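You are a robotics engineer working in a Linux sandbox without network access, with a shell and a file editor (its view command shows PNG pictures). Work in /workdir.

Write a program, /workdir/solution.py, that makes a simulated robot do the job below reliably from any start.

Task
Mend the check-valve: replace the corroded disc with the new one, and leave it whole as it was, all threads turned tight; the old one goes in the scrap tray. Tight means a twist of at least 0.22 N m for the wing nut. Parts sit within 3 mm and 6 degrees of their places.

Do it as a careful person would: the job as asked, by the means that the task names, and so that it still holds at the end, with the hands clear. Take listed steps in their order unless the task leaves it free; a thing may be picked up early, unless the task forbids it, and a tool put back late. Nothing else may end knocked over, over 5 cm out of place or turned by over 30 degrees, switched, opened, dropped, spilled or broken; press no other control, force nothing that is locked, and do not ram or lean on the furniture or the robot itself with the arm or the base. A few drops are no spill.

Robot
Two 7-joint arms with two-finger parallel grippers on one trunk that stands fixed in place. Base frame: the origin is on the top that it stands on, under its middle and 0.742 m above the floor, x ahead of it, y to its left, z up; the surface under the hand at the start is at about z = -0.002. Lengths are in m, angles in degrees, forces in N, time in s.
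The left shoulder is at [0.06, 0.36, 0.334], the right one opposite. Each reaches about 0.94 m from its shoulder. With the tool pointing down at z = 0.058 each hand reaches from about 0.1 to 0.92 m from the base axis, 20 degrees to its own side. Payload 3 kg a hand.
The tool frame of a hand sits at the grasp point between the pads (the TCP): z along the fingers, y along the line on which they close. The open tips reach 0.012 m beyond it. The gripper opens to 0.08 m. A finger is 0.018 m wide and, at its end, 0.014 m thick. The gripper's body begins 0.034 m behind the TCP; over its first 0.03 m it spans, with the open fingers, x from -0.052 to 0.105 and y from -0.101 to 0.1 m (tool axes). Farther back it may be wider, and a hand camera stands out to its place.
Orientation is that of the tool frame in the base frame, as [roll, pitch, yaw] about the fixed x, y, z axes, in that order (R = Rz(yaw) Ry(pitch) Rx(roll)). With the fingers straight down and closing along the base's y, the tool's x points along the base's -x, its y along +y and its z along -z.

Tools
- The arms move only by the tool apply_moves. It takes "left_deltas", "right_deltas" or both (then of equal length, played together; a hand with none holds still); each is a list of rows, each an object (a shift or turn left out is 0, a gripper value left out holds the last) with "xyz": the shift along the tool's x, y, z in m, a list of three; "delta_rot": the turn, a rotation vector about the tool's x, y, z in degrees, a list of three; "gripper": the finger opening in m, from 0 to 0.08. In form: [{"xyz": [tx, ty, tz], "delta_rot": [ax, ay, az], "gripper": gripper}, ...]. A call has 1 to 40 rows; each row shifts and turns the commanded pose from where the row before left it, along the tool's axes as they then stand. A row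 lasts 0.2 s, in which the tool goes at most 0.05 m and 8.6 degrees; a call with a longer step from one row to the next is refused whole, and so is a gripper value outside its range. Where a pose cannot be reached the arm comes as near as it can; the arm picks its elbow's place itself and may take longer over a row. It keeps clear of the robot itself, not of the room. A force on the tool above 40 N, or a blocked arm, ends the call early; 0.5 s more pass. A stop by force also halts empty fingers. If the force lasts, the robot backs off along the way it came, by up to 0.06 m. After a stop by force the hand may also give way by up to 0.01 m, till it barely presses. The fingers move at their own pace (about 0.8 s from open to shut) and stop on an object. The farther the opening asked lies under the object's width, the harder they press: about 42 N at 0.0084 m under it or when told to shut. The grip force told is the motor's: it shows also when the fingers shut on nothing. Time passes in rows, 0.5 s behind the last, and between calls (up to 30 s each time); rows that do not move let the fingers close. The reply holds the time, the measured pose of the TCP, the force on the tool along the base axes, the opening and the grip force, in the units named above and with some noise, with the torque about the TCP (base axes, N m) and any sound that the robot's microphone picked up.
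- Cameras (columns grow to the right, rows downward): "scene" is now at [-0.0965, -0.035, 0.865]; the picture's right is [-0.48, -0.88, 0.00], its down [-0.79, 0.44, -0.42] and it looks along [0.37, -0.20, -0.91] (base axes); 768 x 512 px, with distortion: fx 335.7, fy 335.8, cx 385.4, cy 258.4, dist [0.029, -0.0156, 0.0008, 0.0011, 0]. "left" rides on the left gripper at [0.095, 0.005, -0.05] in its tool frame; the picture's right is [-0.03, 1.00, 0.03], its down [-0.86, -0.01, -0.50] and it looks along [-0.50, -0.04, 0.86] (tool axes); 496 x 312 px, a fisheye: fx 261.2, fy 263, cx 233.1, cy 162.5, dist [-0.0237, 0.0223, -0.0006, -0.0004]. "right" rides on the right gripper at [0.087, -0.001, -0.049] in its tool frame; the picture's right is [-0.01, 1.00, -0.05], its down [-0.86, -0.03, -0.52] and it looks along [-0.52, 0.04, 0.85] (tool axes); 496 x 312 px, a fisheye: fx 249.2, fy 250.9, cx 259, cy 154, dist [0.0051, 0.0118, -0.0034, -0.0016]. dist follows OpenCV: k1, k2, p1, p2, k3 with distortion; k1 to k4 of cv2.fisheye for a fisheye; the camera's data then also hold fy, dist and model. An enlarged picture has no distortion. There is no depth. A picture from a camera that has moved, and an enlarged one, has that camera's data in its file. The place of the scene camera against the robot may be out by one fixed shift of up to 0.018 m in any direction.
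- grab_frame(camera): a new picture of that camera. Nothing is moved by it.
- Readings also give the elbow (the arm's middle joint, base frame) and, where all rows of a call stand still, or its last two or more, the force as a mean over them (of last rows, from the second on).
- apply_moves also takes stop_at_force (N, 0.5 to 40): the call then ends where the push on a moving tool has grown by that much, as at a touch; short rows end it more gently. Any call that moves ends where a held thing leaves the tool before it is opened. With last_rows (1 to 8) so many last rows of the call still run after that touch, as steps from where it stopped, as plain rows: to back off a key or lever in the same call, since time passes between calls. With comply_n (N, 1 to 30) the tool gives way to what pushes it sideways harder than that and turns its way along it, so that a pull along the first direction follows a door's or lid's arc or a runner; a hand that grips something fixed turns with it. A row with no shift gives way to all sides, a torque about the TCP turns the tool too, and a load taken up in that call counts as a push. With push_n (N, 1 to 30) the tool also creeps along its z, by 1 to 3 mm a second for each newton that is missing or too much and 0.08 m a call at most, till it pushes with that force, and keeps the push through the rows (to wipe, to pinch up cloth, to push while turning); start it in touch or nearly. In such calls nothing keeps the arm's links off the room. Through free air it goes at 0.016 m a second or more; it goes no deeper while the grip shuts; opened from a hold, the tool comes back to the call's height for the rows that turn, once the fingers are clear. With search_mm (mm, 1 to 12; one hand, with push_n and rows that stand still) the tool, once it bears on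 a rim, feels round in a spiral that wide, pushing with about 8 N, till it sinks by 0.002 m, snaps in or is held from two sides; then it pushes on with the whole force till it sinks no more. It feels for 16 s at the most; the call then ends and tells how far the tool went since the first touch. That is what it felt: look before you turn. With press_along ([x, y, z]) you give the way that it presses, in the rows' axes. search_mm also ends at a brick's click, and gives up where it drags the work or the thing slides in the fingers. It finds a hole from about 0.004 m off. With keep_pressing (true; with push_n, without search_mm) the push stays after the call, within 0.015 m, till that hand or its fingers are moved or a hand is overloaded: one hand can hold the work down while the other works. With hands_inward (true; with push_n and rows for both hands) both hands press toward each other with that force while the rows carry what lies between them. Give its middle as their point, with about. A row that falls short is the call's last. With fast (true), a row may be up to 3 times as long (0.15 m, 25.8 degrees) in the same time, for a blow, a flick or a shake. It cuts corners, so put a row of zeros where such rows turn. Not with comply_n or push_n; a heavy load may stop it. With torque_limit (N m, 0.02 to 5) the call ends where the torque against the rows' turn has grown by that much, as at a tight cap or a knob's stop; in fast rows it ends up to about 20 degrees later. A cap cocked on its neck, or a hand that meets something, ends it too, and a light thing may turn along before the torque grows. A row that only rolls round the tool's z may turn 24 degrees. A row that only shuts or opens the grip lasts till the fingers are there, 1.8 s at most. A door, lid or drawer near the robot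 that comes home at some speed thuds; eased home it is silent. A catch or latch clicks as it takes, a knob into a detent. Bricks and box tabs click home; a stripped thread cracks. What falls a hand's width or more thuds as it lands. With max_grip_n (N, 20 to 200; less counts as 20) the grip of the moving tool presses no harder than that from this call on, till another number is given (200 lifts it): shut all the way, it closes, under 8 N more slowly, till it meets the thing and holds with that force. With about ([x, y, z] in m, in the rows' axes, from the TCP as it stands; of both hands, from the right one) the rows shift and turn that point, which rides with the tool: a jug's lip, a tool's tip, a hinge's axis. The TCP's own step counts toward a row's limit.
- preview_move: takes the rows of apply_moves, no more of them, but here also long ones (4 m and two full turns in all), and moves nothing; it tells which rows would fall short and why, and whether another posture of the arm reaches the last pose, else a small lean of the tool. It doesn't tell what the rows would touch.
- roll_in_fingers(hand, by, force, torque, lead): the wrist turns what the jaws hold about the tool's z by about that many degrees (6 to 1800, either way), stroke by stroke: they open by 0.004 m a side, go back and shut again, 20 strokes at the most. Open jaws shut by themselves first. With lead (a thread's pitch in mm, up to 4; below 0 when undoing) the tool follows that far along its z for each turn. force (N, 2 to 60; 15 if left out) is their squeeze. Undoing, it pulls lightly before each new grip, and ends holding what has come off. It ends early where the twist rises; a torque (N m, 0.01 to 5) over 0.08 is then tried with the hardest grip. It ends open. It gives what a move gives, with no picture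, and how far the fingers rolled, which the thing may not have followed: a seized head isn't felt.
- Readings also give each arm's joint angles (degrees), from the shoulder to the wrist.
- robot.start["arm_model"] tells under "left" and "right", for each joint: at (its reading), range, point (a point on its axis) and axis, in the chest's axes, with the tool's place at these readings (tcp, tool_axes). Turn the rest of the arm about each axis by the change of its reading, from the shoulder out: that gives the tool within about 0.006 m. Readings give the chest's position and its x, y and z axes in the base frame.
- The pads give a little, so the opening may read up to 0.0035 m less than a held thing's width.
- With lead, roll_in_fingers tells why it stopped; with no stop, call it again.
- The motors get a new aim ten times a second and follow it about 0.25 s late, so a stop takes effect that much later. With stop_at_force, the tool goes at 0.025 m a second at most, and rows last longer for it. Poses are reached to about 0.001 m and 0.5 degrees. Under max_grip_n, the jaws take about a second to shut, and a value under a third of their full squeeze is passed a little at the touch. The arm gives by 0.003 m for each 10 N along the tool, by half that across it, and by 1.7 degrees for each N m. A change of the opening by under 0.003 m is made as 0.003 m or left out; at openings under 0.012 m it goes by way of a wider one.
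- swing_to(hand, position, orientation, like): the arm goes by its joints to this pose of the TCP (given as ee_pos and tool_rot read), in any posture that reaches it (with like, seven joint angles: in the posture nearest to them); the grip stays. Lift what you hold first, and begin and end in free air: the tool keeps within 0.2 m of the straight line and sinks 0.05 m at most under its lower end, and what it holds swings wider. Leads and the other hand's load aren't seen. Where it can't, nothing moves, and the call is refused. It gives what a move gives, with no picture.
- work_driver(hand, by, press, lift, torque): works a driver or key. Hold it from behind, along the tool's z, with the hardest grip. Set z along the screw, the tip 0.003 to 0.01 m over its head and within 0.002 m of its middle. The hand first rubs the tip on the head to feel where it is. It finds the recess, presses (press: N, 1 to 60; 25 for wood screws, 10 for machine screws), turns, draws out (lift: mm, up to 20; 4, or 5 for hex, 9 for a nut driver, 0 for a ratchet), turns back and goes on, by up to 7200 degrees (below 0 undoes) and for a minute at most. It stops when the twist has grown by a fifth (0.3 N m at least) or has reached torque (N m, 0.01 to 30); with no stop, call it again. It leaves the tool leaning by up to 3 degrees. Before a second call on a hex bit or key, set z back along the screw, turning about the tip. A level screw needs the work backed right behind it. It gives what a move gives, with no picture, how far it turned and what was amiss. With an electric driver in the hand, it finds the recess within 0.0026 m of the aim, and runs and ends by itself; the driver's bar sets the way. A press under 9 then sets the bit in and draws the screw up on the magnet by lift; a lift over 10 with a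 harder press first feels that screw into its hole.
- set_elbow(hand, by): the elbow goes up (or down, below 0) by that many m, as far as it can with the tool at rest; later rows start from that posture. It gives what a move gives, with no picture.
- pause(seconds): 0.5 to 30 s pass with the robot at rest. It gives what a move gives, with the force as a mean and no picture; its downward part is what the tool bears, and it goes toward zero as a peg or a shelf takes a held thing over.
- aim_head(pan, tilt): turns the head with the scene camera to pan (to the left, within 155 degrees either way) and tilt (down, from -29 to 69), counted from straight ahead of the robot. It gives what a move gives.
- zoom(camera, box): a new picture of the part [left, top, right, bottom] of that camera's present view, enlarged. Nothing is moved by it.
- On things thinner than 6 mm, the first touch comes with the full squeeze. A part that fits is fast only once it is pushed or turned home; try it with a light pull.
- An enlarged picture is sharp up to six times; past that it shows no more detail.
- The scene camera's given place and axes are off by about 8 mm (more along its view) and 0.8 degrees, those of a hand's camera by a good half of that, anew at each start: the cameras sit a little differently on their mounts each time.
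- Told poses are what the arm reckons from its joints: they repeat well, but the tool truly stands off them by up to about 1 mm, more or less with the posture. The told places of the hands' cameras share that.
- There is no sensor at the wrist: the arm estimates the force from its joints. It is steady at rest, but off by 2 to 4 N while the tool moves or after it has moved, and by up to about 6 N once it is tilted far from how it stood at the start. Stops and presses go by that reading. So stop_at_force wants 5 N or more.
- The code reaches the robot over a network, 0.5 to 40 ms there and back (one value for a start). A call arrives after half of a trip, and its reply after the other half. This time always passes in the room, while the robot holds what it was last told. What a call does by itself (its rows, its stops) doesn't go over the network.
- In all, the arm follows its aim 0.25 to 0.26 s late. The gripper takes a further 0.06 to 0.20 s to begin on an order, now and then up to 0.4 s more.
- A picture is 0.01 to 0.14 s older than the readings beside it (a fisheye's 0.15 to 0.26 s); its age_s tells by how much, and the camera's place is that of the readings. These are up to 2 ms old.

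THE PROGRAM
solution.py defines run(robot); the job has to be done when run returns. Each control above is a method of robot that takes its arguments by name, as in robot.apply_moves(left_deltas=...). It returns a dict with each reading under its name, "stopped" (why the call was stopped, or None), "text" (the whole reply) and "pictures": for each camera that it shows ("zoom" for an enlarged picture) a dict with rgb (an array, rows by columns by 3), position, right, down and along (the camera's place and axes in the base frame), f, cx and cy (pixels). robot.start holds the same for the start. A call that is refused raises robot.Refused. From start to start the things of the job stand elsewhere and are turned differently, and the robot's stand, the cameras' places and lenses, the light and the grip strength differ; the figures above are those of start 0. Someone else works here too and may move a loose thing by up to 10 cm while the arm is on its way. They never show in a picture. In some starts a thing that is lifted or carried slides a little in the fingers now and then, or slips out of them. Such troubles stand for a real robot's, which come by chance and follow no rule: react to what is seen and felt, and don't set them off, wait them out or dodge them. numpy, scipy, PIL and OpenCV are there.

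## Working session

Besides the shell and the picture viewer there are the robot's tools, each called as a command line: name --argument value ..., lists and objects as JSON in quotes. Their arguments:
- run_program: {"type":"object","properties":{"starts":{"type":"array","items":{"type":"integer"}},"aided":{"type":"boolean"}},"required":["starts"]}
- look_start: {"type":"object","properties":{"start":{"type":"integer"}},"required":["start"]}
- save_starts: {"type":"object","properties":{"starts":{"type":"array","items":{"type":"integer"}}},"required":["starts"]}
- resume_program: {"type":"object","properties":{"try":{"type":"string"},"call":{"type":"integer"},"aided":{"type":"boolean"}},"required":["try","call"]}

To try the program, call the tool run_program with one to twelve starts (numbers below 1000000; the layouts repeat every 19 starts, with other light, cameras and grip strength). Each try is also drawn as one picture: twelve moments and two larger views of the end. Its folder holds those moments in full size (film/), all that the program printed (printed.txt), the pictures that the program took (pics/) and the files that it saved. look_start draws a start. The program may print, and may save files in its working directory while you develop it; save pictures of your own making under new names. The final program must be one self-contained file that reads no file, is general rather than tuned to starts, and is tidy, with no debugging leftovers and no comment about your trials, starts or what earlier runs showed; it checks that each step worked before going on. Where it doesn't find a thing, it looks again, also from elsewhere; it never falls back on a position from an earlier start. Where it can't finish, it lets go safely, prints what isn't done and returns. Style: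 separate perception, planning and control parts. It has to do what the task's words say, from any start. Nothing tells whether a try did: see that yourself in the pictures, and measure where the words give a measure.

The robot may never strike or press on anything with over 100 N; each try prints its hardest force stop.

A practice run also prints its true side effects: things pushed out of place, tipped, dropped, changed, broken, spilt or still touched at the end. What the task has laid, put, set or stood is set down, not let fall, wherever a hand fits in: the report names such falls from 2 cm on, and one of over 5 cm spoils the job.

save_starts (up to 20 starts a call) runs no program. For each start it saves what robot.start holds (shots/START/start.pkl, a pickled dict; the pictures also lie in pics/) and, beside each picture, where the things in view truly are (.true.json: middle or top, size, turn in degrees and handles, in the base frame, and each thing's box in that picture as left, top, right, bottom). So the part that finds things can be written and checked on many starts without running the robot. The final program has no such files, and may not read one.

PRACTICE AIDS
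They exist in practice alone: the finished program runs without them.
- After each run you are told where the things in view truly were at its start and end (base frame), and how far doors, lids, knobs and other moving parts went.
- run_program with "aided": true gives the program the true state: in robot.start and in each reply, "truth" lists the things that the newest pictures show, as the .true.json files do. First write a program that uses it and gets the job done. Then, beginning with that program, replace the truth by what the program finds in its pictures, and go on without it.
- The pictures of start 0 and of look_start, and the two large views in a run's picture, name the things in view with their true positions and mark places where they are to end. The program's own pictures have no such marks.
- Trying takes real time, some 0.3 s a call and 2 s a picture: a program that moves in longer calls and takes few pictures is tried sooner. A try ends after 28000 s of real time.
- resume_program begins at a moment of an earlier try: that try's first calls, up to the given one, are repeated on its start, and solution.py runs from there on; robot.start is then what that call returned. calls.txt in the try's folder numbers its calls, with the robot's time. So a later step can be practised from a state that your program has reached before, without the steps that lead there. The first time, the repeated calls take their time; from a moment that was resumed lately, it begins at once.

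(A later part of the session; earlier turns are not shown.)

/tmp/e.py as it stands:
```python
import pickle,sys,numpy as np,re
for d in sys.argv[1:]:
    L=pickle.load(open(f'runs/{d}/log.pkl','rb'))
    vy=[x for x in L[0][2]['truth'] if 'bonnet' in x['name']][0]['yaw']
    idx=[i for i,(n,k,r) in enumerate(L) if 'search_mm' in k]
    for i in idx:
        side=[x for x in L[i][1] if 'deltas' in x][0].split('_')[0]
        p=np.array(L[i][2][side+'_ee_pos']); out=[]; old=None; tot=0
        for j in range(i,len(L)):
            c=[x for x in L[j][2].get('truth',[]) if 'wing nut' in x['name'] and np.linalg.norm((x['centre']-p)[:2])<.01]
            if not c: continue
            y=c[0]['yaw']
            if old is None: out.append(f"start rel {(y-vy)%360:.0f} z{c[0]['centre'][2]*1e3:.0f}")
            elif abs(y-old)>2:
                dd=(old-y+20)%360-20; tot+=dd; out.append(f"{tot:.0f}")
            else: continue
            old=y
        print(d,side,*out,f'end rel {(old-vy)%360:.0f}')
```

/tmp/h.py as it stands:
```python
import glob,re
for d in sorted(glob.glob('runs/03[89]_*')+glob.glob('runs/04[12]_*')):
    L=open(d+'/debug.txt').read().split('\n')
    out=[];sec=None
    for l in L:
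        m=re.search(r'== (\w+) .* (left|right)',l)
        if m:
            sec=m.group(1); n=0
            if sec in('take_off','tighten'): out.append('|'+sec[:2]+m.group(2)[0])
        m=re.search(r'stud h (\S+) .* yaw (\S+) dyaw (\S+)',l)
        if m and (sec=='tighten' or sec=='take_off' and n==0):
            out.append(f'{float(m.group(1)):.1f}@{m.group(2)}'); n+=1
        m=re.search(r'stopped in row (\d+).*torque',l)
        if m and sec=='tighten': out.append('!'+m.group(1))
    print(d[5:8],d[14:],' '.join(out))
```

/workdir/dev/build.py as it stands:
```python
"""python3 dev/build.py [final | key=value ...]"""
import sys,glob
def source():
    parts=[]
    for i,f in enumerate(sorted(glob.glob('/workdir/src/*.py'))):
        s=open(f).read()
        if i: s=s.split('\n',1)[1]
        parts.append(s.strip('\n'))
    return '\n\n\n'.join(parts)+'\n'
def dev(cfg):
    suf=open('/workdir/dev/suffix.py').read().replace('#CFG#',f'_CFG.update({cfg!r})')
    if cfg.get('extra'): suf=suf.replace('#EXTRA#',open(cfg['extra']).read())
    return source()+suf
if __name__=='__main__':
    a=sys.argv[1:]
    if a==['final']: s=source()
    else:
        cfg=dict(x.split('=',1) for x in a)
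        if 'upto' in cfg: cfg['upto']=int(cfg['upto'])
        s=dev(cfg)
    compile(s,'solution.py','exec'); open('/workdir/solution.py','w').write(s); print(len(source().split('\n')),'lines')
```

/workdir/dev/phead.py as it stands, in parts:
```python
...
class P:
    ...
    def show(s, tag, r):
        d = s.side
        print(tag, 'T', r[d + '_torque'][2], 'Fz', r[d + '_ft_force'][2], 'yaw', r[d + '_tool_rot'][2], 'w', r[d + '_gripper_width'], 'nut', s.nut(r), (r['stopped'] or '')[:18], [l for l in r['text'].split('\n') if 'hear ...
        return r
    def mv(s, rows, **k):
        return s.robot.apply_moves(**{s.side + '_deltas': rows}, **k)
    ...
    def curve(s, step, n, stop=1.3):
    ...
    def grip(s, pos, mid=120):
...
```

```bash
cd /workdir && sed -i "s#sorted(glob.glob('runs/03\[89\]_\*')+glob.glob('runs/04\[12\]_\*'))#sorted(glob.glob('runs/06*'))#" /tmp/h.py && python3 /tmp/h.py; for d in runs/060_*; do echo $d; grep -A1 "torque grew" $d/debug.txt | grep twist | cut -c1-120; done; python3 /tmp/e.py 060_start65 060_start66 060_start67 060_start68 060_start69 060_start72 | awk '{printf "%s %s start %s %s ... ",$1,$2,$5,$6; for(i=NF-6;i<=NF;i++) printf "%s ",$i; print ""}'
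```

```text
060 65 |tal -0.5@0 |tal 2.2@72 |til 0.9@70 0.0@68 !19 -0.0@-18 |til 1.0@72 0.5@-82 !15 0.2@51 |til -0.0@-18 !8 0.5@-18 |til 0.6@52 !9 0.0@51
060 66 |tal -1.3@0 |tal 1.4@87 |til 0.6@66 0.1@68 -0.5@68 !25 -1.3@-64 |til 0.6@73 0.2@-84 -0.3@-76 !15 -0.7@48 |til -1.0@-63 !8 -0.9@-64 |til -0.7@48 !7 -0.5@48
060 67 |tal -0.4@-0 |tal 0.9@77 |tal 5.6@86 |tal 5.5@60 |til 1.1@74 -0.1@72 -0.4@72 !16 -0.5@7 |til 0.6@78 0.0@-74 !13 -0.2@75 |til -0.4@7 !8 -0.5@7 |til 0.1@75 !8 -0.1@75
060 68 |tal -0.4@0 |tal 1.9@59 |til 0.4@76 -0.2@74 !13 -0.5@30 |til 0.8@86 0.2@-70 !9 0.2@-86 |til 0.2@30 !7 -0.2@30 |til 0.2@-86 !8 0.1@-87
060 69 |tal 0.3@0 |tal 0.4@-83 |til 0.6@69 -0.3@63 !17 -0.0@-8 |til 0.1@72 !16 -0.2@8 |til -0.1@-8 !9 -0.5@-18 |til 0.3@8 !8 0.3@1
060 72 |tal 0.6@59 |tal 1.6@11 |til 0.3@66 -0.1@66 -0.7@-88 !12 -0.9@56 |til 0.9@71 0.5@-81 -0.2@-79 -0.5@-77 !19 -0.5@29 |til -0.4@57 !8 -0.3@56 |til -0.9@29 !8 -0.2@29
runs/060_start65
[271] 674s twist 1 25 dz 0.0 h 0.0 w 14.7 F [-2.4 -0.3  0.9] T 0.24 err [ 0.7 -0.   0.2] yaw -29.4 tilt 0.0/0
[284] 708s twist 1 -37 dz 0.0 h 0.2 w 15.4 F [-2.9 -0.6  1.7] T 0.66 err [ 0.  -0.6  0.4] yaw -32.8 tilt 0.0/0
[291] 720s twist 1 31 dz 0.0 h 0.0 w 15.8 F [-0.8 -0.2  0.3] T 0.72 err [ 0.7 -0.   0.2] yaw -34.3 tilt 0.0/0
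[298] 734s twist 1 -33 dz 0.0 h 0.4 w 16.9 F [-2.8  1.5  1.1] T 0.83 err [ 0.  -0.6  0.7] yaw -36.5 tilt 0.0/0
runs/060_start66
[267] 678s twist 1 72 dz 0.0 h 0.0 w 14.8 F [-0.5  0.2  0.3] T -0.09 err [-0.8  1.   0.5] yaw -30.2 tilt 0.0/0
[287] 738s twist 1 -34 dz 0.0 h 0.0 w 15.5 F [-1.8  3.   0.5] T 0.34 err [-0.1  0.1  0.5] yaw -32.7 tilt 0.0/0
[294] 751s twist 1 -104 dz 0.0 h 0.0 w 15.8 F [-0.3 -0.7  1. ] T 0.73 err [-0.8  1.   0.5] yaw -33.2 tilt 0.0/0
[301] 763s twist 1 -33 dz 0.0 h 0.0 w 15.5 F [-0.8 -0.1  1.6] T 0.35 err [-0.1  0.1  0.5] yaw -33.1 tilt 0.0/0
runs/060_start67
[317] 786s twist 1 5 dz 0.0 h 0.0 w 15.1 F [-1.5  1.2 -1. ] T 0.14 err [0.5 0.7 0.4] yaw -30.2 tilt 0.0/0
[331] 822s twist 1 -56 dz 0.0 h 0.0 w 15.7 F [-0.1  0.6  1. ] T 0.71 err [-0.6  0.8  0.4] yaw -33.0 tilt 0.0/0
[338] 833s twist 1 8 dz 0.0 h 0.0 w 15.8 F [0.  0.9 0.5] T 0.62 err [0.5 0.7 0.4] yaw -33.8 tilt 0.0/0
[345] 846s twist 1 -56 dz 0.0 h 0.0 w 15.7 F [0.  0.9 0.9] T 0.6 err [-0.6  0.8  0.4] yaw -33.1 tilt 0.0/0
runs/060_start68
[325] 811s twist 1 -15 dz 0.0 h 0.0 w 15.4 F [ 0.4 -2.5  1. ] T 0.23 err [-0.3  0.6  0.8] yaw -30.6 tilt 0.0/0
[338] 844s twist 1 -76 dz 0.0 h 0.1 w 15.4 F [ 0.1 -2.2  0.7] T 0.48 err [-0.5  0.1  0.9] yaw -30.3 tilt 0.0/0
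[345] 856s twist 1 -13 dz 0.0 h 0.1 w 15.8 F [ 1.  -0.8  1.2] T 0.48 err [-0.3  0.6  0.9] yaw -32.6 tilt 0.0/0
[352] 868s twist 1 -71 dz 0.0 h 0.0 w 16.1 F [-0.3  0.4  0.3] T 0.82 err [-0.5  0.1  0.8] yaw -33.5 tilt 0.0/0
runs/060_start69
[314] 779s twist 1 12 dz 0.0 h 0.0 w 15.0 F [ 0.5 -0.5  0.1] T 0.09 err [-0.4  0.2  0.9] yaw -31.0 tilt 0.0/0
[321] 794s twist 1 0 dz 0.0 h 0.0 w 15.2 F [ 0.  -0.3  0.1] T 0.32 err [-0.3  0.8 -0.1] yaw -32.2 tilt 0.0/0
[328] 805s twist 1 19 dz 0.0 h 0.0 w 14.6 F [0.5 1.5 0.9] T 0.07 err [-0.4  0.2 -0.1] yaw -28.0 tilt 0.0/0
[335] 817s twist 1 6 dz 0.0 h 0.1 w 15.0 F [-0.4 -1.   0.2] T 0.09 err [-0.3  0.8  0.1] yaw -30.5 tilt 0.0/0
runs/060_start72
[322] 800s twist 1 -52 dz 0.0 h 0.0 w 14.7 F [-1.3 -0.3  0.4] T 0.16 err [-0.5  0.4  0.2] yaw -28.0 tilt 0.0/0
[347] 876s twist 1 -16 dz 0.0 h 0.0 w 15.9 F [-1.6  0.4  1.1] T 0.89 err [ 0.4 -0.2  0.2] yaw -33.8 tilt 0.0/0
[354] 888s twist 1 -48 dz 0.0 h 0.0 w 15.5 F [ 0.1 -2.9  0.5] T 0.69 err [-0.5  0.4  0.2] yaw -33.1 tilt 0.0/0
[361] 898s twist 1 -18 dz 0.0 h 0.0 w 15.5 F [ 0.8 -0.7  0.3] T 0.58 err [ 0.4 -0.2  0.2] yaw -31.9 tilt 0.0/0
060_start65 left start 111 z89 ... 1658 1839 1992 2039 end rel 232 
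060_start65 left start 286 z89 ... 1656 1836 2017 2103 end rel 343 
060_start66 left start 284 z90 ... 1650 1808 1980 2035 end rel 49 
060_start66 left start 280 z90 ... 1654 1831 2011 2143 end rel 297 
060_start67 left start 285 z91 ... 1468 1647 1799 1830 end rel 255 
060_start67 left start 109 z91 ... 1476 1657 1838 1902 end rel 7 
060_start68 left start 114 z93 ... 2012 2188 2344 2360 end rel 274 
060_start68 left start 290 z93 ... 2016 2195 2376 2421 end rel 29 
060_start69 left start 288 z92 ... 2017 2197 2260 2267 end rel 181 
060_start69 left start 98 z92 ... 2009 2195 2266 2276 end rel 342 
060_start72 left start 287 z93 ... 2168 2346 2524 2598 end rel 209 
060_start72 left start 285 z93 ... 2379 2559 2712 2749 end rel 56 
```

```bash
cd /workdir && cat dev/phead.py - > solution.py <<'E'
def run(robot):
    p = P(robot)
    if robot.start['clock'] < 650:
        N1 = [0.2599, -0.1789, 0.093]
        for k in range(3): p.grip(N1); p.curve(10, 17, 1.5)
    else:
        p.curve(6, 16, 1.9); p.curve(-8, 22)
        p.show('open', p.mv([{'gripper': 0.032}, {}]))
E
```

```text
(no output)
```

resume_program --try "041_start57" --call 249 --aided true

```text
start 57: the program ran to its end; ended at 685 s after 62 calls; force stops 0; side effects: nv nut is still touched; picture: runs/061_start57/film.png
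truly, at the start (base frame, m): new disc middle [0.186, -0.095, 0.034], turned 173.0 degrees; valve bonnet middle [0.259, -0.235, 0.089], turned -91.0 degrees; wing nut middle [0.26, -0.179, 0.09], turned -91.0 degrees; wing nut middle [0.258, -0.292, 0.09], turned -91.0 degrees; scrap tray top [0.23, -0.443, 0.002], turned -66.0 degrees; valve leaflet middle [0.469, -0.331, 0.129], turned -86.0 degrees; scrap tray middle [0.23, -0.443, 0.013], turned -66.0 degrees; clamping nut middle [0.158, -0.654, 0.006], turned -129.0 degrees; channel plate middle [0.353, -0.792, 0.011], turned -96.0 degrees; plate rest middle [0.205, -0.754, 0.005], turned -68.0 degrees; channel plate middle [0.216, -0.791, 0.015], turned -91.0 degrees
truly, at the end (base frame, m): new disc middle [0.259, -0.236, 0.062], turned 172.0 degrees; valve bonnet middle [0.259, -0.235, 0.09], turned -91.0 degrees; wing nut middle [0.26, -0.178, 0.09], turned 118.0 degrees; wing nut middle [0.369, 0.066, 0.01], turned -33.0 degrees; corroded disc middle [0.247, -0.417, 0.038], turned -1.0 degrees; scrap tray top [0.23, -0.443, 0.002], turned -66.0 degrees; valve leaflet middle [0.469, -0.331, 0.129], turned -86.0 degrees; scrap tray middle [0.23, -0.443, 0.013], turned -66.0 degrees; cap nut middle [0.275, 0.224, 0.028], turned -118.0 degrees; copper ring middle [0.193, 0.24, 0.015], turned -116.0 degrees; ring peg middle [0.193, 0.24, 0.008], turned -116.0 degrees
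grip -0.1789
on 0.00@141[[80,91,102],[67,89,111]] 0.05@131 0.01@121 0.06@111 0.05@101[[79,91,102],[67,89,111]] 0.00@91 -0.02@81 0.01@71 -0.07@61 0.01@51 -0.01@42[[79,90,102],[67,89,111]] 0.03@31 -0.02@22 -0.03@11 0.04@2 0.02@-8 0.00@-18[[79,90,101],[67,89,112]]
grip -0.1789
on 0.07@-28[[79,90,101],[67,90,112]] 0.00@-38 0.03@-48 0.05@-58[[79,90,101],[67,90,113]] -0.09@-68 -0.16@-78 -0.04@-88[[79,90,101],[67,90,114]] 0.00@-98 -0.01@-108 -0.03@-118[[79,90,101],[66,90,114]] 0.05@-128 0.03@-130 -0.14@-130 0.13@-134 0.07@-143 0.18@-148 0.26@-157
grip -0.1789
on 0.05@-157[[79,90,101],[66,90,114]] -0.06@-157 0.36@-158 0.42@-165 0.56@-174 0.57@177 0.83@168 0.90@158[[78,90,101],[66,90,114]] 1.20@149 1.17@140 1.40@134 1.37@126 1.65@118
```

resume_program --try "060_start65" --call 290 --aided true

```text
start 65: the program ran to its end; ended at 753 s after 38 calls; force stops 0; side effects: none; picture: runs/062_start65/film.png
truly, at the start (base frame, m): new disc middle [0.264, -0.146, 0.027], turned -137.0 degrees; valve bonnet middle [0.371, -0.196, 0.082], turned -86.0 degrees; wing nut middle [0.367, -0.141, 0.082], turned -86.0 degrees; wing nut middle [0.375, -0.251, 0.084], turned 166.0 degrees; scrap tray top [0.331, -0.417, -0.004], turned -65.0 degrees; scrap tray middle [0.331, -0.417, 0.006], turned -65.0 degrees; valve leaflet middle [0.591, -0.296, 0.123], turned -98.0 degrees; clamping nut middle [0.291, -0.605, 0.0], turned -71.0 degrees; clamping nut middle [0.42, -0.609, 0.0], turned -130.0 degrees; channel plate middle [0.192, -0.708, 0.006], turned -83.0 degrees; channel plate middle [0.381, -0.754, 0.008], turned -86.0 degrees
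truly, at the end (base frame, m): valve bonnet middle [0.372, -0.196, 0.081], turned -85.0 degrees; wing nut middle [0.367, -0.141, 0.082], turned 146.0 degrees; wing nut middle [0.375, -0.251, 0.082], turned -48.0 degrees; corroded disc middle [0.331, -0.406, 0.031], turned -85.0 degrees; scrap tray top [0.331, -0.417, -0.004], turned -65.0 degrees; scrap tray middle [0.331, -0.417, 0.006], turned -65.0 degrees; valve leaflet middle [0.591, -0.296, 0.123], turned -98.0 degrees; clamping nut middle [0.42, -0.609, 0.0], turned -130.0 degrees
on 0.21@-103[[71,82,93],[60,81,102]] 0.00@-103 -0.12@-103 -0.06@-103 0.13@-103 0.81@-104 1.17@-104 1.32@-107 1.49@-112 1.55@-117 1.87@-121 1.78@-126 0.63@-130 1.80@-131 2.26@-137
off 0.25@-137[[71,82,93],[60,81,102]] 0.22@-137 0.50@-137 -0.06@-137 -0.24@-137 -0.25@-137 -0.18@-137 0.01@-137 0.01@-137 -0.20@-137 -0.42@-136 -1.13@-136 -1.54@-135 -1.80@-130 -1.61@-122 -1.15@-113 -1.09@-105 -0.92@-97 -0.93@-88 -0.45@-67 -0.36@-57 -0.26@-48
open T -0.05 Fz 1.6 yaw 163.1 w 0.0319 nut (-48.0, 0.082)
```

resume_program --try "060_start69" --call 334 --aided true

```text
start 69: the program ran to its end; ended at 853 s after 39 calls; force stops 0; side effects: none; picture: runs/063_start69/film.png
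truly, at the start (base frame, m): new disc middle [0.172, -0.201, 0.03], turned 89.0 degrees; valve bonnet middle [0.353, -0.282, 0.084], turned -85.0 degrees; wing nut middle [0.348, -0.227, 0.084], turned -85.0 degrees; wing nut middle [0.358, -0.337, 0.085], turned 12.0 degrees; scrap tray top [0.256, -0.52, -0.002], turned -107.0 degrees; valve leaflet middle [0.551, -0.304, 0.119], turned -101.0 degrees; scrap tray middle [0.256, -0.52, 0.008], turned -107.0 degrees; clamping nut middle [0.357, -0.692, 0.002], turned -59.0 degrees; clamping nut middle [0.24, -0.701, 0.002], turned -85.0 degrees
truly, at the end (base frame, m): new disc middle [0.353, -0.282, 0.056], turned 74.0 degrees; valve bonnet middle [0.353, -0.282, 0.084], turned -85.0 degrees; wing nut middle [0.348, -0.227, 0.085], turned 151.0 degrees; wing nut middle [0.358, -0.337, 0.084], turned -103.0 degrees; corroded disc middle [0.282, -0.527, 0.033], turned -115.0 degrees; scrap tray top [0.256, -0.52, -0.002], turned -107.0 degrees; valve leaflet middle [0.551, -0.304, 0.119], turned -101.0 degrees; scrap tray middle [0.256, -0.52, 0.008], turned -107.0 degrees; copper ring middle [0.223, 0.145, 0.013], turned -107.0 degrees; ring peg middle [0.223, 0.145, 0.005], turned -107.0 degrees
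on 0.03@103[[74,85,96],[62,84,105]] 0.01@103 -0.16@103 0.05@103 0.23@103 0.81@102 0.79@96 0.99@92 1.13@87 1.14@84 1.26@80 1.51@76 1.56@71 1.77@66 1.88@61 0.76@57[[74,85,95],[62,84,105]]
off 0.23@56[[74,85,95],[62,84,105]] 0.41@56 -0.08@56 -0.25@57 -0.05@57 -0.12@57 -0.13@57 0.06@57 -0.15@57 -0.29@57 -1.11@57 -1.41@58 -1.48@65[[74,85,96],[62,84,105]] -1.22@73 -1.15@81 -1.10@89 -1.05@98 -0.52@118 -0.43@126 -0.32@134 -0.26@143 -0.15@151
open T 0.09 Fz -0.4 yaw -177.5 w 0.0321 nut (151.0, 0.085)
```

```bash
cd /workdir && python3 dev/build.py final && wc -l solution.py && grep -n "truth\|open(\|pickle\|imwrite\|debug" solution.py | head; python3 -c "import ast;ast.parse(open('solution.py').read())"; ls runs | tail -3
```

```text
1808 lines
1807 solution.py
061_start57
062_start65
063_start69
```

```bash
cd /workdir && cat src/g_job.py
```

```text
from f_control import *
# ---------------------------------------------------------------------------
# The job
# ---------------------------------------------------------------------------

TRIES = 12
MOST_STROKES = 18
ON, OFF = 1, -1
BRISK, STEADY, SLOW = 23, 12, 7
SNUG, TIGHT = 0.6, 1.0  # N m; well over the twist asked for, since the torque is only estimated from the joints
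EVERYTHING = 1.0


class Job:
    def __init__(self, robot):
        self.robot = robot
        chest = Pose(robot.start["chest position"], np.transpose(robot.start["chest axes"]))
        reaches = {side: Reach(robot.start["arm_model"][side], chest) for side in ("left", "right")}
        self.world = World([standing(reach.shoulder * [1, 1, 0], PARK_BEARING[side])
                            for side, reach in reaches.items()])
        self.arm, self.idle = (Arm(robot, side, Planner(self.world, reach)) for side, reach in reaches.items())
        self.nuts, self.bonnet, self.old, self.new = [], None, None, None
        self.misses = []

    # Looking

    def find_valve(self):
        arm, scene = self.arm, self.robot.start["pictures"]["scene"]
        places = valve_places(View(scene, Camera(scene))) + [np.array([0.35, y, 0]) for y in (-0.25, 0, 0.25)]
        for place in places:
            poses = arm.planner.viewpoints(arm.camera, place, [(0.45, 20)])
            if not poses:
                continue
            arm.travel(max(poses, key=lambda tool: tool.R[1, 0]), AJAR)
            view = arm.look(place, EVERYTHING)
            for seen in valve_places(view) + [place]:
                valve = match_valve(arm.look(seen, 0.18), CLOSED_VALVE, seen, range(-180, 0, 6))
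                if valve:
                    return valve.at(standing(valve.pose.p, valve.pose.yaw)), view
        raise Mishap("the valve is not to be seen")

    def look_round(self, point, radius, sights, count):
        """Close pictures of a ball round the point from many sides, and wide ones from the farther places."""
        arm = self.arm
        poses = arm.planner.viewpoints(arm.camera, point, sights)
        close, wide = [], []
        for pose in sorted(most_varied(poses, count, arm.pose), key=arm.planner.reach.spin):
            arm.travel(pose, AJAR)
            close.append(arm.look(point, radius))
            if np.linalg.norm(close[-1].pose.p - point) > 0.3:
                wide.append(arm.look(point, EVERYTHING))
        return close, wide

    def look_over(self, place, radius):
        """Yields sets of wide pictures of the bench round the place, from ever other sides and farther out."""
        place = np.array([*place[:2], self.world.table])
        for arm, reach in ((self.arm, radius), (self.arm, 0.4), (self.idle, 0.3)):
            views = []
            for pose in sorted(arm.planner.lookouts(arm.camera, place, reach, 3), key=arm.planner.reach.spin):
                self.use(arm)
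                arm.travel(pose, AJAR)
                views.append(arm.look(arm.eye(Z), EVERYTHING))
            if len(views) > 1:
                yield views

    def survey(self):
        """Finds the valve, the leaflet behind it, the tray, the new disc and the free parts of the bench."""
        world = self.world
        self.idle.park()
        world.valve, overview = self.find_valve()
        world.leaflet = find_leaflet([overview], world.valve)
        close, wide = self.look_round(world.valve.middle, 0.125, NEAR_SIGHTS + FAR_SIGHTS, 6)
        valve = calibrate(close, world.valve, 0.04)
        if not valve:
            raise Mishap("the pictures of the valve do not agree")
        world.valve = valve = Thing(BODY, valve.pose, valve.size)
        wide.append(overview)
        world.leaflet = find_leaflet(wide, valve)
        self.nuts = [Part("wing nut", WING_NUT, valve, [x, 0, NUT_SEAT]) for x in (-STUD_X, STUD_X)]
        self.bonnet = Part("bonnet", VALVE_BONNET, valve, [0, 0, BONNET_SEAT])
        self.old = Part("corroded disc", OLD_DISC, valve, [0, 0, DISC_SEAT])
        self.new = Part("new disc", NEW_DISC, valve, [0, 0, DISC_SEAT])
        self.new.lost = True
        world.parts = self.nuts + [self.bonnet, self.old, self.new]
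        for views in self.look_over(valve.pose.p, 0.3):
            world.tray = world.tray or find_tray(views + wide, world)
            if world.tray and self.spot(self.new, sightings(views + wide, self.new, world)):
                world.map = BenchMap(views + wide + close, world)
                return
            wide = views
        raise Mishap("the scrap tray or the new disc is not to be seen")

    def spot(self, part, places):
        """Looks closely at the first few of the places; tells whether the part was found."""
        others = self.world.things(part)
        for place in places[:4]:
            close, _ = self.look_round(place, 1.7 * part.radius, NEAR_SIGHTS + FAR_SIGHTS, 3)
            match, share = match_anyhow(close, part, place, others) if close else (None, 0)
            if close and share > enough_support(match, part):
                part.found_at(match.pose)
                return True
        return False

    def search(self, part):
        """Finds a part that is lost."""
        if part.lost and not self.spot(part, landings(part, self.world)):
            for views in self.look_over(part.pose.p, 0.15):
                if self.spot(part, sightings(views, part, self.world)):
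                    return
            raise Mishap(f"the {part.name} is not to be seen")

    def change_arms(self):
        self.arm.park()
        self.arm, self.idle = self.idle, self.arm
        self.arm.swing(heading(self.world.valve.pose.p - self.arm.planner.reach.shoulder))

    def use(self, arm):
        """Makes this the arm at work, and fits its camera and its reckoning to the valve the first time."""
        if arm is not self.arm:
            self.change_arms()
        if not arm.camera.calibrated:
            known = self.world.valve
            shapes = [CLOSED_VALVE, BODY] if self.bonnet.seated else [BODY, CLOSED_VALVE]
            close, _ = self.look_round(known.middle, 0.125, NEAR_SIGHTS + FAR_SIGHTS, 5)
            valve = first(calibrate(close, Thing(shape, known.pose, known.size), 0) for shape in shapes)
            if not valve:
                self.change_arms()
                raise Mishap("the pictures of the valve do not agree")
            arm.bias = arm.bias + known.pose.p - valve.pose.p

    def measure(self, part):
        """Takes the part's exact pose from a close picture, and gives that picture."""
        view, others = self.arm.look(part.middle, part.radius + 15 * MM), self.world.things(part)
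        match, share = match_on_stud([view], part, others) if part.on_stud else match_part(view, part, others, 20 * MM)
        part.lost = share < enough_support(match, part)
        if part.lost:
            raise Mishap(f"the {part.name} is not where it was")
        part.pose = match.pose
        return view

    def measure_hold(self):
        """Sees how the load sits in the fingers; tells whether it has shifted there."""
        arm, part = self.arm, self.arm.load.part
        view = arm.look(part.middle, part.radius + 10 * MM)
        match, share = match_held(view, part, arm.pose, self.world.things(part))
        if share < enough_support(match, part):
            return False
        shift = np.abs(match.placed(part.shape.corners) - part.placed(part.shape.corners)).max()
        arm.load, part.pose = Load(part, arm.pose.inverse() @ match.pose), match.pose
        return shift > 1.5 * MM

    # Handling

    def choose(self, plan, part):
        """Sets to work the arm for which plan(planner, leeway) gives a grasp with the most leeway."""
        for leeway, arm in itertools.product(leeways_for(part), (self.arm, self.idle)):
            grasp = plan(arm.planner, leeway)
            if grasp:
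                self.use(arm)
                return grasp
        raise NoGrasp(f"neither hand has room or reach for the {part.name}")

    @contextlib.contextmanager
    def trying(self, tool):
        """Notes the grasp as a miss, not to be chosen again, unless what is done within goes well."""
        self.misses.append(tool)
        yield
        self.misses.pop()

    def approach(self, part, plan):
        """Brings a hand over the part and gives the tool's pose for the planned grasp, set right by a look."""
        for _ in range(TRIES):
            (tool, opening), before = self.choose(plan, part), part.pose
            with self.trying(tool):
                self.arm.travel(self.arm.planner.above(tool, opening), opening)
                hidden = self.world.valve.hides(part.placed(part.shape.points), self.arm.eye.p)
                if part.foot > self.world.table + 15 * MM or hidden.mean() < 0.6:
                    self.measure(part)
            if part.on_stud or part.pose.near(before, 4 * MM, 8):
                return part.pose @ before.inverse() @ tool
        raise Mishap(f"the {part.name} does not keep still")

    def pick(self, part, targets, makeshift=None):
        """Takes the part up with a plain or a makeshift grasp that will also do for one of targets(world, part)."""
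        def plan(planner, leeway):
            grasps = (makeshift or planner.grasps)(part)
            untried = (grasp for grasp in grasps if not any(grasp.tool.near(tool, 6 * MM, 20) for tool in self.misses))
            return planner.transfer(part, untried, targets(self.world, part), leeway)

        tool = self.approach(part, plan)
        arm = self.arm
        over = tool.shifted((arm.aim.p[2] - tool.p[2]) * Z)
        with self.trying(tool):
            stopped = arm.play(line(arm.aim, over) + line(over, tool, 5 * MM) + [tool], stop_at_force=10)
            if not stopped or arm.pose.near(tool, 3 * MM, 3):
                arm.move([SHUT, arm.aim])
            if not arm.grips or not makeshift and abs(arm.width - part.width) > 4 * MM:
                raise Mishap(f"the fingers missed the {part.name}")
        self.take_up(part)

    def take_up(self, part):
        arm = self.arm
        arm.load = Load(part, settled_hold(part, arm.pose, arm.width))
        arm.rise()
        self.measure_hold()

    def stand_up(self, part):
        """Moves a part that lies awkwardly to a free spot, as near to upright as any grasp allows."""
        for rest in (part.kind.topple, part.kind.flank, 180):
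            with contextlib.suppress(NoGrasp):
                self.pick(part, functools.partial(bench_targets, most_tilt=rest),
                          functools.partial(makeshift_grasps, rest=rest))
                return self.lay_aside(rest)
        raise NoGrasp(f"neither hand can take the {part.name} where it lies")

    def fetch(self, part, targets):
        """Finds and picks the part, if need be after standing it up."""
        self.search(part)
        try:
            self.pick(part, targets)
        except NoGrasp:
            self.stand_up(part)
            self.pick(part, targets)

    def place_for_load(self, targets):
        arm, (part, hold) = self.arm, self.arm.load
        opening = min(arm.width + 16 * MM, WIDE)
        target = first(arm.planner.placing(part, hold, opening, targets, leeway) for leeway in leeways_for(part))
        if not target:
            raise Mishap(f"there is no room to set the {part.name} down")
        return target

    def preview(self, target, radius):
        """Carries the load high over the target and gives a picture of the place."""
        arm = self.arm
        tool = target @ arm.load.hold.inverse()
        arm.travel(arm.planner.in_bounds(arm.planner.reach.raised(tool, tool.p[2] + 0.085)))
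        return arm.look(target.p, radius)

    def set_down(self, targets, slack):
        """Carries the load to the first target that will do and lowers it until it touches within slack of it."""
        arm, part = self.arm, self.arm.load.part
        for _ in range(TRIES):
            target = self.place_for_load(targets)
            arm.travel(arm.planner.above(target @ arm.load.hold.inverse(), arm.width, arm.load))
            if not self.measure_hold():
                break
        goal = target @ arm.load.hold.inverse()
        arm.lower(goal, 2 * slack)
        onto_seat = flat_distance(target.p, part.seat.p) < 1 * MM
        if onto_seat and (part.kind is WING_NUT or arm.pose.p[2] > goal.p[2] + slack):
            arm.feel_in()
        if arm.pose.p[2] > goal.p[2] + slack:
            raise Mishap(f"the {part.name} met something on its way down")
        return target

    def let_go(self, target):
        """Leaves the load at the target, sees that it stays there, and gives the picture."""
        part = self.arm.load.part
        if target.tilt < part.kind.flank - 5:
            part.pose = standing(target.p * [1, 1, 0] + part.at(target).foot * Z, target.yaw)
        self.arm.release()
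        return self.measure(part)

    def lay_aside(self, most_tilt=180):
        """Stands the load on a spot of the bench that is seen to be free; a spot that fails is not tried again."""
        world, part = self.world, self.arm.load.part
        for tries_left in (2, 1, 0):
            targets = bench_targets(world, part, most_tilt)
            target = self.place_for_load(targets)
            spot, radius = np.array([*target.p[:2], world.table]), part.radius + 20 * MM
            try:
                if vacant(self.preview(target, radius), spot, radius, world.things()) or not tries_left:
                    return self.let_go(self.set_down(targets, 12 * MM))
            finally:
                if self.arm.load:
                    world.map.take(spot)

    def free_hand(self):
        if self.arm.load:
            self.arm.rise()
            self.measure_hold()
            self.lay_aside()
        else:
            self.arm.release()

    # Turning nuts

    def approach_stud(self, nut, way):
        self.approach(nut, lambda planner, leeway: planner.can_turn(nut, leeway) and planner.stroke(nut, way)[0])

    def stroke(self, nut, way, pace, **options):
        """Takes a new grip on a nut on its stud and turns it. Gives why it was stopped, or None."""
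        arm, spin = self.arm, self.arm.planner.reach.spin
        (grasp, _), angle = arm.planner.stroke(nut, way)
        over, start = grasp.shifted(25 * MM * Z), grasp.shifted(-way * MM * Z)
        back = spin(grasp) - spin(arm.aim)
        raised = over @ turn(-back * Z)
        arm.move([nut.opening] + line(arm.aim, raised) + [raised] + roll(raised, back) + [over]
                 + line(over, grasp, 13 * MM) + [grasp, SHUT])
        if abs(arm.width - nut.width) > 4 * MM:
            raise Mishap("the fingers missed a wing nut")
        stopped = arm.play([start] + roll(start, angle, pace), **options)
        turned = spin(arm.pose) - spin(start)
        nut.thread_to(nut.over_seat - turned / 360 * PITCH, nut.pose.yaw - turned)
        return stopped

    def unscrew(self, nut):
        """Ends with the nut in the hand. Breaking it loose turns it in the fingers, so it is looked at again."""
        self.approach_stud(nut, OFF)
        for count in range(MOST_STROKES):
            stopped = self.stroke(nut, OFF, BRISK if count else STEADY)
            hold = self.arm.pose.inverse() @ nut.pose
            if not stopped and self.arm.tug():
                nut.pose = self.arm.pose @ hold
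                return self.take_up(nut)
            if stopped or count == 0:
                self.arm.release()
                self.approach_stud(nut, OFF)
        raise Mishap("a wing nut does not come off")

    def start_thread(self, nut):
        """Sets the nut on its stud and turns it; it is let go only once a tug shows that the thread holds it."""
        self.fetch(nut, seat_targets)
        arm, spin = self.arm, self.arm.planner.reach.spin
        targets = [seat.shifted(THREAD_LENGTH * MM * Z) for seat in seat_targets(self.world, nut)]
        for _ in range(3):
            self.set_down(sorted(targets, key=lambda target: spin(target @ arm.load.hold.inverse())), 4 * MM)
            if arm.pose.tilt < 172:
                break
            turns = roll(standing(nut.pose.p, 0), spin(arm.pose) - 90, 8)
            pressed = Pose(-nut.pose.p - 2.5 * MM * Z) @ arm.pose
            arm.play([axis @ pressed for axis in turns], torque_limit=SNUG)
            if not arm.tug():
                nut.thread_to(nut.pose.p[2] - nut.seat.p[2], nut.pose.yaw)
                return arm.release()
            arm.rise()
        raise Mishap("a wing nut does not catch its thread")

    # The steps

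    def take_off(self, nut):
        self.search(nut)
        if nut.on_stud:
            self.unscrew(nut)
            self.lay_aside()
        self.put_aside(nut)

    def put_aside(self, part):
        self.search(part)
        if not part.upright or part.touches(self.world.valve, 0.02):
            self.fetch(part, bench_targets)
            self.lay_aside()

    def scrap(self, disc):
        world = self.world
        if not disc.seated:
            looks = self.look_over(world.tray.pose.p, 0.2)
            world.tray = first(find_tray(views, world) for views in looks) or world.tray
        self.fetch(disc, tray_targets)
        view = self.preview(self.place_for_load(tray_targets(world, disc)), EVERYTHING)
        if support([view], world.tray, world.things(world.tray), 3 * MM) < GOOD_SUPPORT:
            world.tray = find_tray([view], world) or world.tray
        view = self.let_go(self.set_down(tray_targets(world, disc), 8 * MM))
        if surrounded(view, view.silhouette([disc]), "brass") < 0.5:
            raise Mishap("the corroded disc is not in the tray")

    def put_in(self, part):
        self.fetch(part, seat_targets)
        self.let_go(self.set_down(seat_targets(self.world, part), 2.5 * MM))
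        if not part.seated:
            raise Mishap(f"the {part.name} does not sit in its place")

    def screw_on(self, nut):
        """Starts the nut on its stud and runs it down until it is nearly home."""
        self.search(nut)
        if not nut.on_stud:
            self.start_thread(nut)
        self.approach_stud(nut, ON)
        while nut.over_seat > 0.6 * PITCH:
            if self.stroke(nut, ON, BRISK if nut.over_seat > 1.5 * PITCH else SLOW, torque_limit=SNUG):
                break
        self.arm.release()
        self.measure(nut)
        if nut.over_seat > THREAD_LENGTH * MM / 2:
            self.take_off(nut)
            raise Mishap("a wing nut does not run down its thread")

    def tighten(self, nut, twist):
        """Looks before each stroke, since a nut that is getting tight turns in the fingers."""
        self.search(nut)
        for _ in range(MOST_STROKES):
            self.approach_stud(nut, ON)
            stopped = self.stroke(nut, ON, SLOW, torque_limit=twist) or ""
            self.arm.release()
            if stopped:
                break
        self.measure(nut)
        if "torque" not in stopped or not nut.seated:
            raise Mishap("a wing nut does not get tight")

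    def steps(self):
        return [("find the things", self.survey),
                ("take the first nut off", lambda: self.take_off(self.nuts[0])),
                ("take the second nut off", lambda: self.take_off(self.nuts[1])),
                ("lift the bonnet off", lambda: self.put_aside(self.bonnet)),
                ("put the corroded disc in the scrap tray", lambda: self.scrap(self.old)),
                ("put the new disc in", lambda: self.put_in(self.new)),
                ("put the bonnet on", lambda: self.put_in(self.bonnet)),
                ("screw the first nut on", lambda: self.screw_on(self.nuts[0])),
                ("screw the second nut on", lambda: self.screw_on(self.nuts[1])),
                ("draw the second nut snug", lambda: self.tighten(self.nuts[1], SNUG)),
                ("tighten the first nut", lambda: self.tighten(self.nuts[0], TIGHT)),
                ("tighten the second nut", lambda: self.tighten(self.nuts[1], TIGHT)),
                ("check that the first nut is still tight", lambda: self.tighten(self.nuts[0], TIGHT))]

    def attempt(self, step):
        """Runs the step until it works, freeing the hand before each new try. Gives what went wrong, or None."""
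        trouble = None
        for _ in range(TRIES):
            try:
                if trouble:
                    self.free_hand()
                step()
                return None
            except (Mishap, self.robot.Refused, ValueError) as error:
                trouble = error
        return trouble

    def withdraw(self):
        """Empties the hand, at worst by setting its load straight down, and parks the arm."""
        arm = self.arm
        if self.attempt(self.free_hand) and arm.load:
            arm.lower(arm.aim.shifted((self.world.table - arm.load.part.foot) * Z), 10 * MM)
            arm.release()
        arm.park()


def run(robot):
    job = Job(robot)
    steps = job.steps()
    for index, (_, step) in enumerate(steps):
        trouble = job.attempt(step)
        if trouble:
            print(f"Stopped because {trouble}. Not done: {'; '.join(what for what, _ in steps[index:])}.")
            break
    else:
        print("The valve has its new disc and is closed tight; the corroded disc is in the scrap tray.")
    if job.attempt(job.withdraw):
        print("Not done: moving the hand clear.")
```

run_program --starts '[77,78,79,80,81,82]'

```text
start 77: the program ran to its end; ended at 1073 s after 285 calls; force stops 0; side effects: none; picture: runs/064_start77/film.png
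truly, at the start (base frame, m): new disc middle [0.44, -0.29, 0.032], turned -161.0 degrees; valve bonnet middle [0.352, -0.273, 0.087], turned -97.0 degrees; wing nut middle [0.358, -0.217, 0.088], turned -97.0 degrees; wing nut middle [0.345, -0.33, 0.088], turned -97.0 degrees; scrap tray top [0.276, -0.446, -0.001], turned -108.0 degrees; valve leaflet middle [0.601, -0.356, 0.125], turned -94.0 degrees; scrap tray middle [0.276, -0.446, 0.011], turned -108.0 degrees; cap nut middle [0.385, 0.17, 0.027], turned -102.0 degrees; clamping nut middle [0.294, -0.67, 0.003], turned -118.0 degrees
truly, at the end (base frame, m): new disc middle [0.44, -0.29, 0.032], turned -161.0 degrees; valve bonnet middle [0.471, -0.003, 0.017], turned -141.0 degrees; wing nut middle [0.332, -0.084, 0.007], turned -63.0 degrees; wing nut middle [0.261, -0.074, 0.007], turned -31.0 degrees; corroded disc middle [0.342, -0.267, 0.063], turned -90.0 degrees; scrap tray top [0.276, -0.446, -0.001], turned -108.0 degrees; injector leaflet middle [0.613, 0.383, 0.125], turned -79.0 degrees; nozzle middle [0.461, 0.332, 0.025], turned -142.0 degrees; cap nut middle [0.385, 0.17, 0.027], turned -102.0 degrees; stop disc middle [0.334, 0.28, 0.001], turned -50.0 degrees
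Stopped because neither hand can take the corroded disc where it lies. Not done: put the corroded disc in the scrap tray; put the new disc in; put the bonnet on; screw the first nut on; screw the second nut on; draw the second nut snug; tighten the first nut; tighten the second nut; check that the first nut is still tight.

start 78: the program ran to its end; ended at 814 s after 325 calls; force stops 0; side effects: none; picture: runs/064_start78/film.png
truly, at the start (base frame, m): new disc middle [0.361, -0.157, 0.029], turned -102.0 degrees; valve bonnet middle [0.315, -0.302, 0.082], turned -87.0 degrees; wing nut middle [0.313, -0.247, 0.085], turned 171.0 degrees; wing nut middle [0.318, -0.357, 0.085], turned 148.0 degrees; scrap tray top [0.3, -0.479, -0.002], turned -88.0 degrees; valve leaflet middle [0.55, -0.384, 0.132], turned -85.0 degrees; scrap tray middle [0.3, -0.479, 0.009], turned -88.0 degrees; clamping nut middle [0.337, -0.716, 0.002], turned -64.0 degrees
truly, at the end (base frame, m): new disc middle [0.315, -0.302, 0.055], turned -105.0 degrees; valve bonnet middle [0.315, -0.303, 0.082], turned -88.0 degrees; wing nut middle [0.313, -0.247, 0.083], turned 148.0 degrees; wing nut middle [0.318, -0.357, 0.083], turned -123.0 degrees; corroded disc middle [0.296, -0.48, 0.033], turned -88.0 degrees; scrap tray top [0.3, -0.479, -0.002], turned -88.0 degrees; injector leaflet middle [0.475, 0.409, 0.132], turned -88.0 degrees; cap nut middle [0.332, 0.225, 0.021], turned -136.0 degrees; nozzle middle [0.325, 0.3, 0.022], turned -87.0 degrees
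The valve has its new disc and is closed tight; the corroded disc is in the scrap tray.

start 79: the program ran to its end; ended at 827 s after 326 calls; force stops 0; side effects: none; picture: runs/064_start79/film.png
truly, at the start (base frame, m): new disc middle [0.387, -0.114, 0.026], turned -1.0 degrees; valve bonnet middle [0.319, -0.259, 0.08], turned -88.0 degrees; wing nut middle [0.318, -0.204, 0.082], turned 104.0 degrees; wing nut middle [0.321, -0.313, 0.08], turned -88.0 degrees; scrap tray top [0.274, -0.417, -0.005], turned -96.0 degrees; valve leaflet middle [0.542, -0.25, 0.116], turned -89.0 degrees; scrap tray middle [0.274, -0.417, 0.006], turned -96.0 degrees; clamping nut middle [0.243, -0.668, -0.001], turned -79.0 degrees; clamping nut middle [0.165, -0.677, -0.001], turned -59.0 degrees
truly, at the end (base frame, m): new disc middle [0.319, -0.259, 0.053], turned 0.0 degrees; valve bonnet middle [0.32, -0.259, 0.079], turned -89.0 degrees; wing nut middle [0.318, -0.204, 0.08], turned -42.0 degrees; wing nut middle [0.321, -0.313, 0.08], turned 51.0 degrees; corroded disc middle [0.302, -0.421, 0.03], turned -75.0 degrees; scrap tray top [0.274, -0.417, -0.005], turned -96.0 degrees; injector leaflet middle [0.491, 0.472, 0.116], turned -88.0 degrees; nozzle middle [0.343, 0.323, 0.022], turned -89.0 degrees; cap nut middle [0.276, 0.28, 0.019], turned -84.0 degrees
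The valve has its new disc and is closed tight; the corroded disc is in the scrap tray.

start 80: the program ran to its end; ended at 959 s after 384 calls; force stops 0; side effects: none; picture: runs/064_start80/film.png
truly, at the start (base frame, m): new disc middle [0.351, -0.175, 0.027], turned 66.0 degrees; valve bonnet middle [0.361, -0.35, 0.081], turned -95.0 degrees; wing nut middle [0.365, -0.295, 0.082], turned 137.0 degrees; wing nut middle [0.356, -0.405, 0.081], turned -95.0 degrees; scrap tray top [0.384, -0.57, -0.004], turned -97.0 degrees; scrap tray middle [0.384, -0.57, 0.008], turned -97.0 degrees; valve leaflet middle [0.613, -0.326, 0.129], turned -95.0 degrees; clamping nut middle [0.274, -0.753, 0.0], turned -122.0 degrees; clamping nut middle [0.183, -0.741, 0.0], turned -81.0 degrees
truly, at the end (base frame, m): new disc middle [0.36, -0.351, 0.053], turned 67.0 degrees; valve bonnet middle [0.361, -0.351, 0.08], turned -95.0 degrees; wing nut middle [0.365, -0.295, 0.081], turned 9.0 degrees; wing nut middle [0.356, -0.405, 0.081], turned -102.0 degrees; corroded disc middle [0.383, -0.57, 0.031], turned -94.0 degrees; scrap tray top [0.384, -0.57, -0.004], turned -97.0 degrees; injector leaflet middle [0.627, 0.368, 0.129], turned -90.0 degrees; nozzle middle [0.452, 0.276, 0.021], turned -157.0 degrees; cap nut middle [0.404, 0.203, 0.021], turned -109.0 degrees; stop disc middle [0.348, 0.282, -0.002], turned -87.0 degrees; parts holder middle [0.394, 0.543, 0.005], turned -94.0 degrees
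The valve has its new disc and is closed tight; the corroded disc is in the scrap tray.

start 81: the program ran to its end; ended at 817 s after 326 calls; force stops 0; side effects: none; picture: runs/064_start81/film.png
truly, at the start (base frame, m): new disc middle [0.347, -0.097, 0.027], turned 105.0 degrees; valve bonnet middle [0.36, -0.264, 0.081], turned -86.0 degrees; wing nut middle [0.356, -0.209, 0.083], turned 52.0 degrees; wing nut middle [0.365, -0.319, 0.083], turned 16.0 degrees; scrap tray top [0.326, -0.48, -0.004], turned -97.0 degrees; valve leaflet middle [0.564, -0.322, 0.131], turned -80.0 degrees; scrap tray middle [0.326, -0.48, 0.008], turned -97.0 degrees; clamping nut middle [0.324, -0.687, 0.0], turned -41.0 degrees; clamping nut middle [0.237, -0.69, 0.0], turned -91.0 degrees
truly, at the end (base frame, m): new disc middle [0.361, -0.264, 0.054], turned 165.0 degrees; valve bonnet middle [0.361, -0.264, 0.081], turned -86.0 degrees; wing nut middle [0.356, -0.209, 0.082], turned -4.0 degrees; wing nut middle [0.365, -0.319, 0.082], turned -77.0 degrees; corroded disc middle [0.327, -0.48, 0.031], turned -85.0 degrees; scrap tray top [0.326, -0.48, -0.004], turned -97.0 degrees; injector leaflet middle [0.525, 0.5, 0.131], turned -82.0 degrees; nozzle middle [0.356, 0.357, 0.023], turned -153.0 degrees; cap nut middle [0.322, 0.26, 0.021], turned -38.0 degrees
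The valve has its new disc and is closed tight; the corroded disc is in the scrap tray.

start 82: the program ran to its end; ended at 834 s after 332 calls; force stops 0; side effects: none; picture: runs/064_start82/film.png
truly, at the start (base frame, m): new disc middle [0.27, -0.073, 0.033], turned -179.0 degrees; valve bonnet middle [0.345, -0.24, 0.087], turned -83.0 degrees; wing nut middle [0.339, -0.185, 0.09], turned -167.0 degrees; wing nut middle [0.352, -0.294, 0.09], turned -38.0 degrees; scrap tray top [0.259, -0.447, 0.002], turned -134.0 degrees; valve leaflet middle [0.594, -0.218, 0.134], turned -85.0 degrees; clamping nut middle [0.317, -0.625, 0.006], turned -128.0 degrees; scrap tray middle [0.259, -0.447, 0.012], turned -134.0 degrees; clamping nut middle [0.23, -0.671, 0.006], turned -128.0 degrees; plate rest middle [0.341, -0.765, 0.004], turned -86.0 degrees
truly, at the end (base frame, m): new disc middle [0.345, -0.239, 0.06], turned -135.0 degrees; valve bonnet middle [0.346, -0.24, 0.087], turned -83.0 degrees; wing nut middle [0.339, -0.185, 0.088], turned -15.0 degrees; wing nut middle [0.352, -0.294, 0.088], turned 128.0 degrees; corroded disc middle [0.278, -0.468, 0.037], turned -113.0 degrees; scrap tray top [0.259, -0.447, 0.002], turned -134.0 degrees; injector leaflet middle [0.469, 0.473, 0.134], turned -91.0 degrees; cap nut middle [0.312, 0.276, 0.029], turned -69.0 degrees; nozzle middle [0.321, 0.389, 0.028], turned -109.0 degrees
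The valve has its new disc and is closed tight; the corroded disc is in the scrap tray.
```

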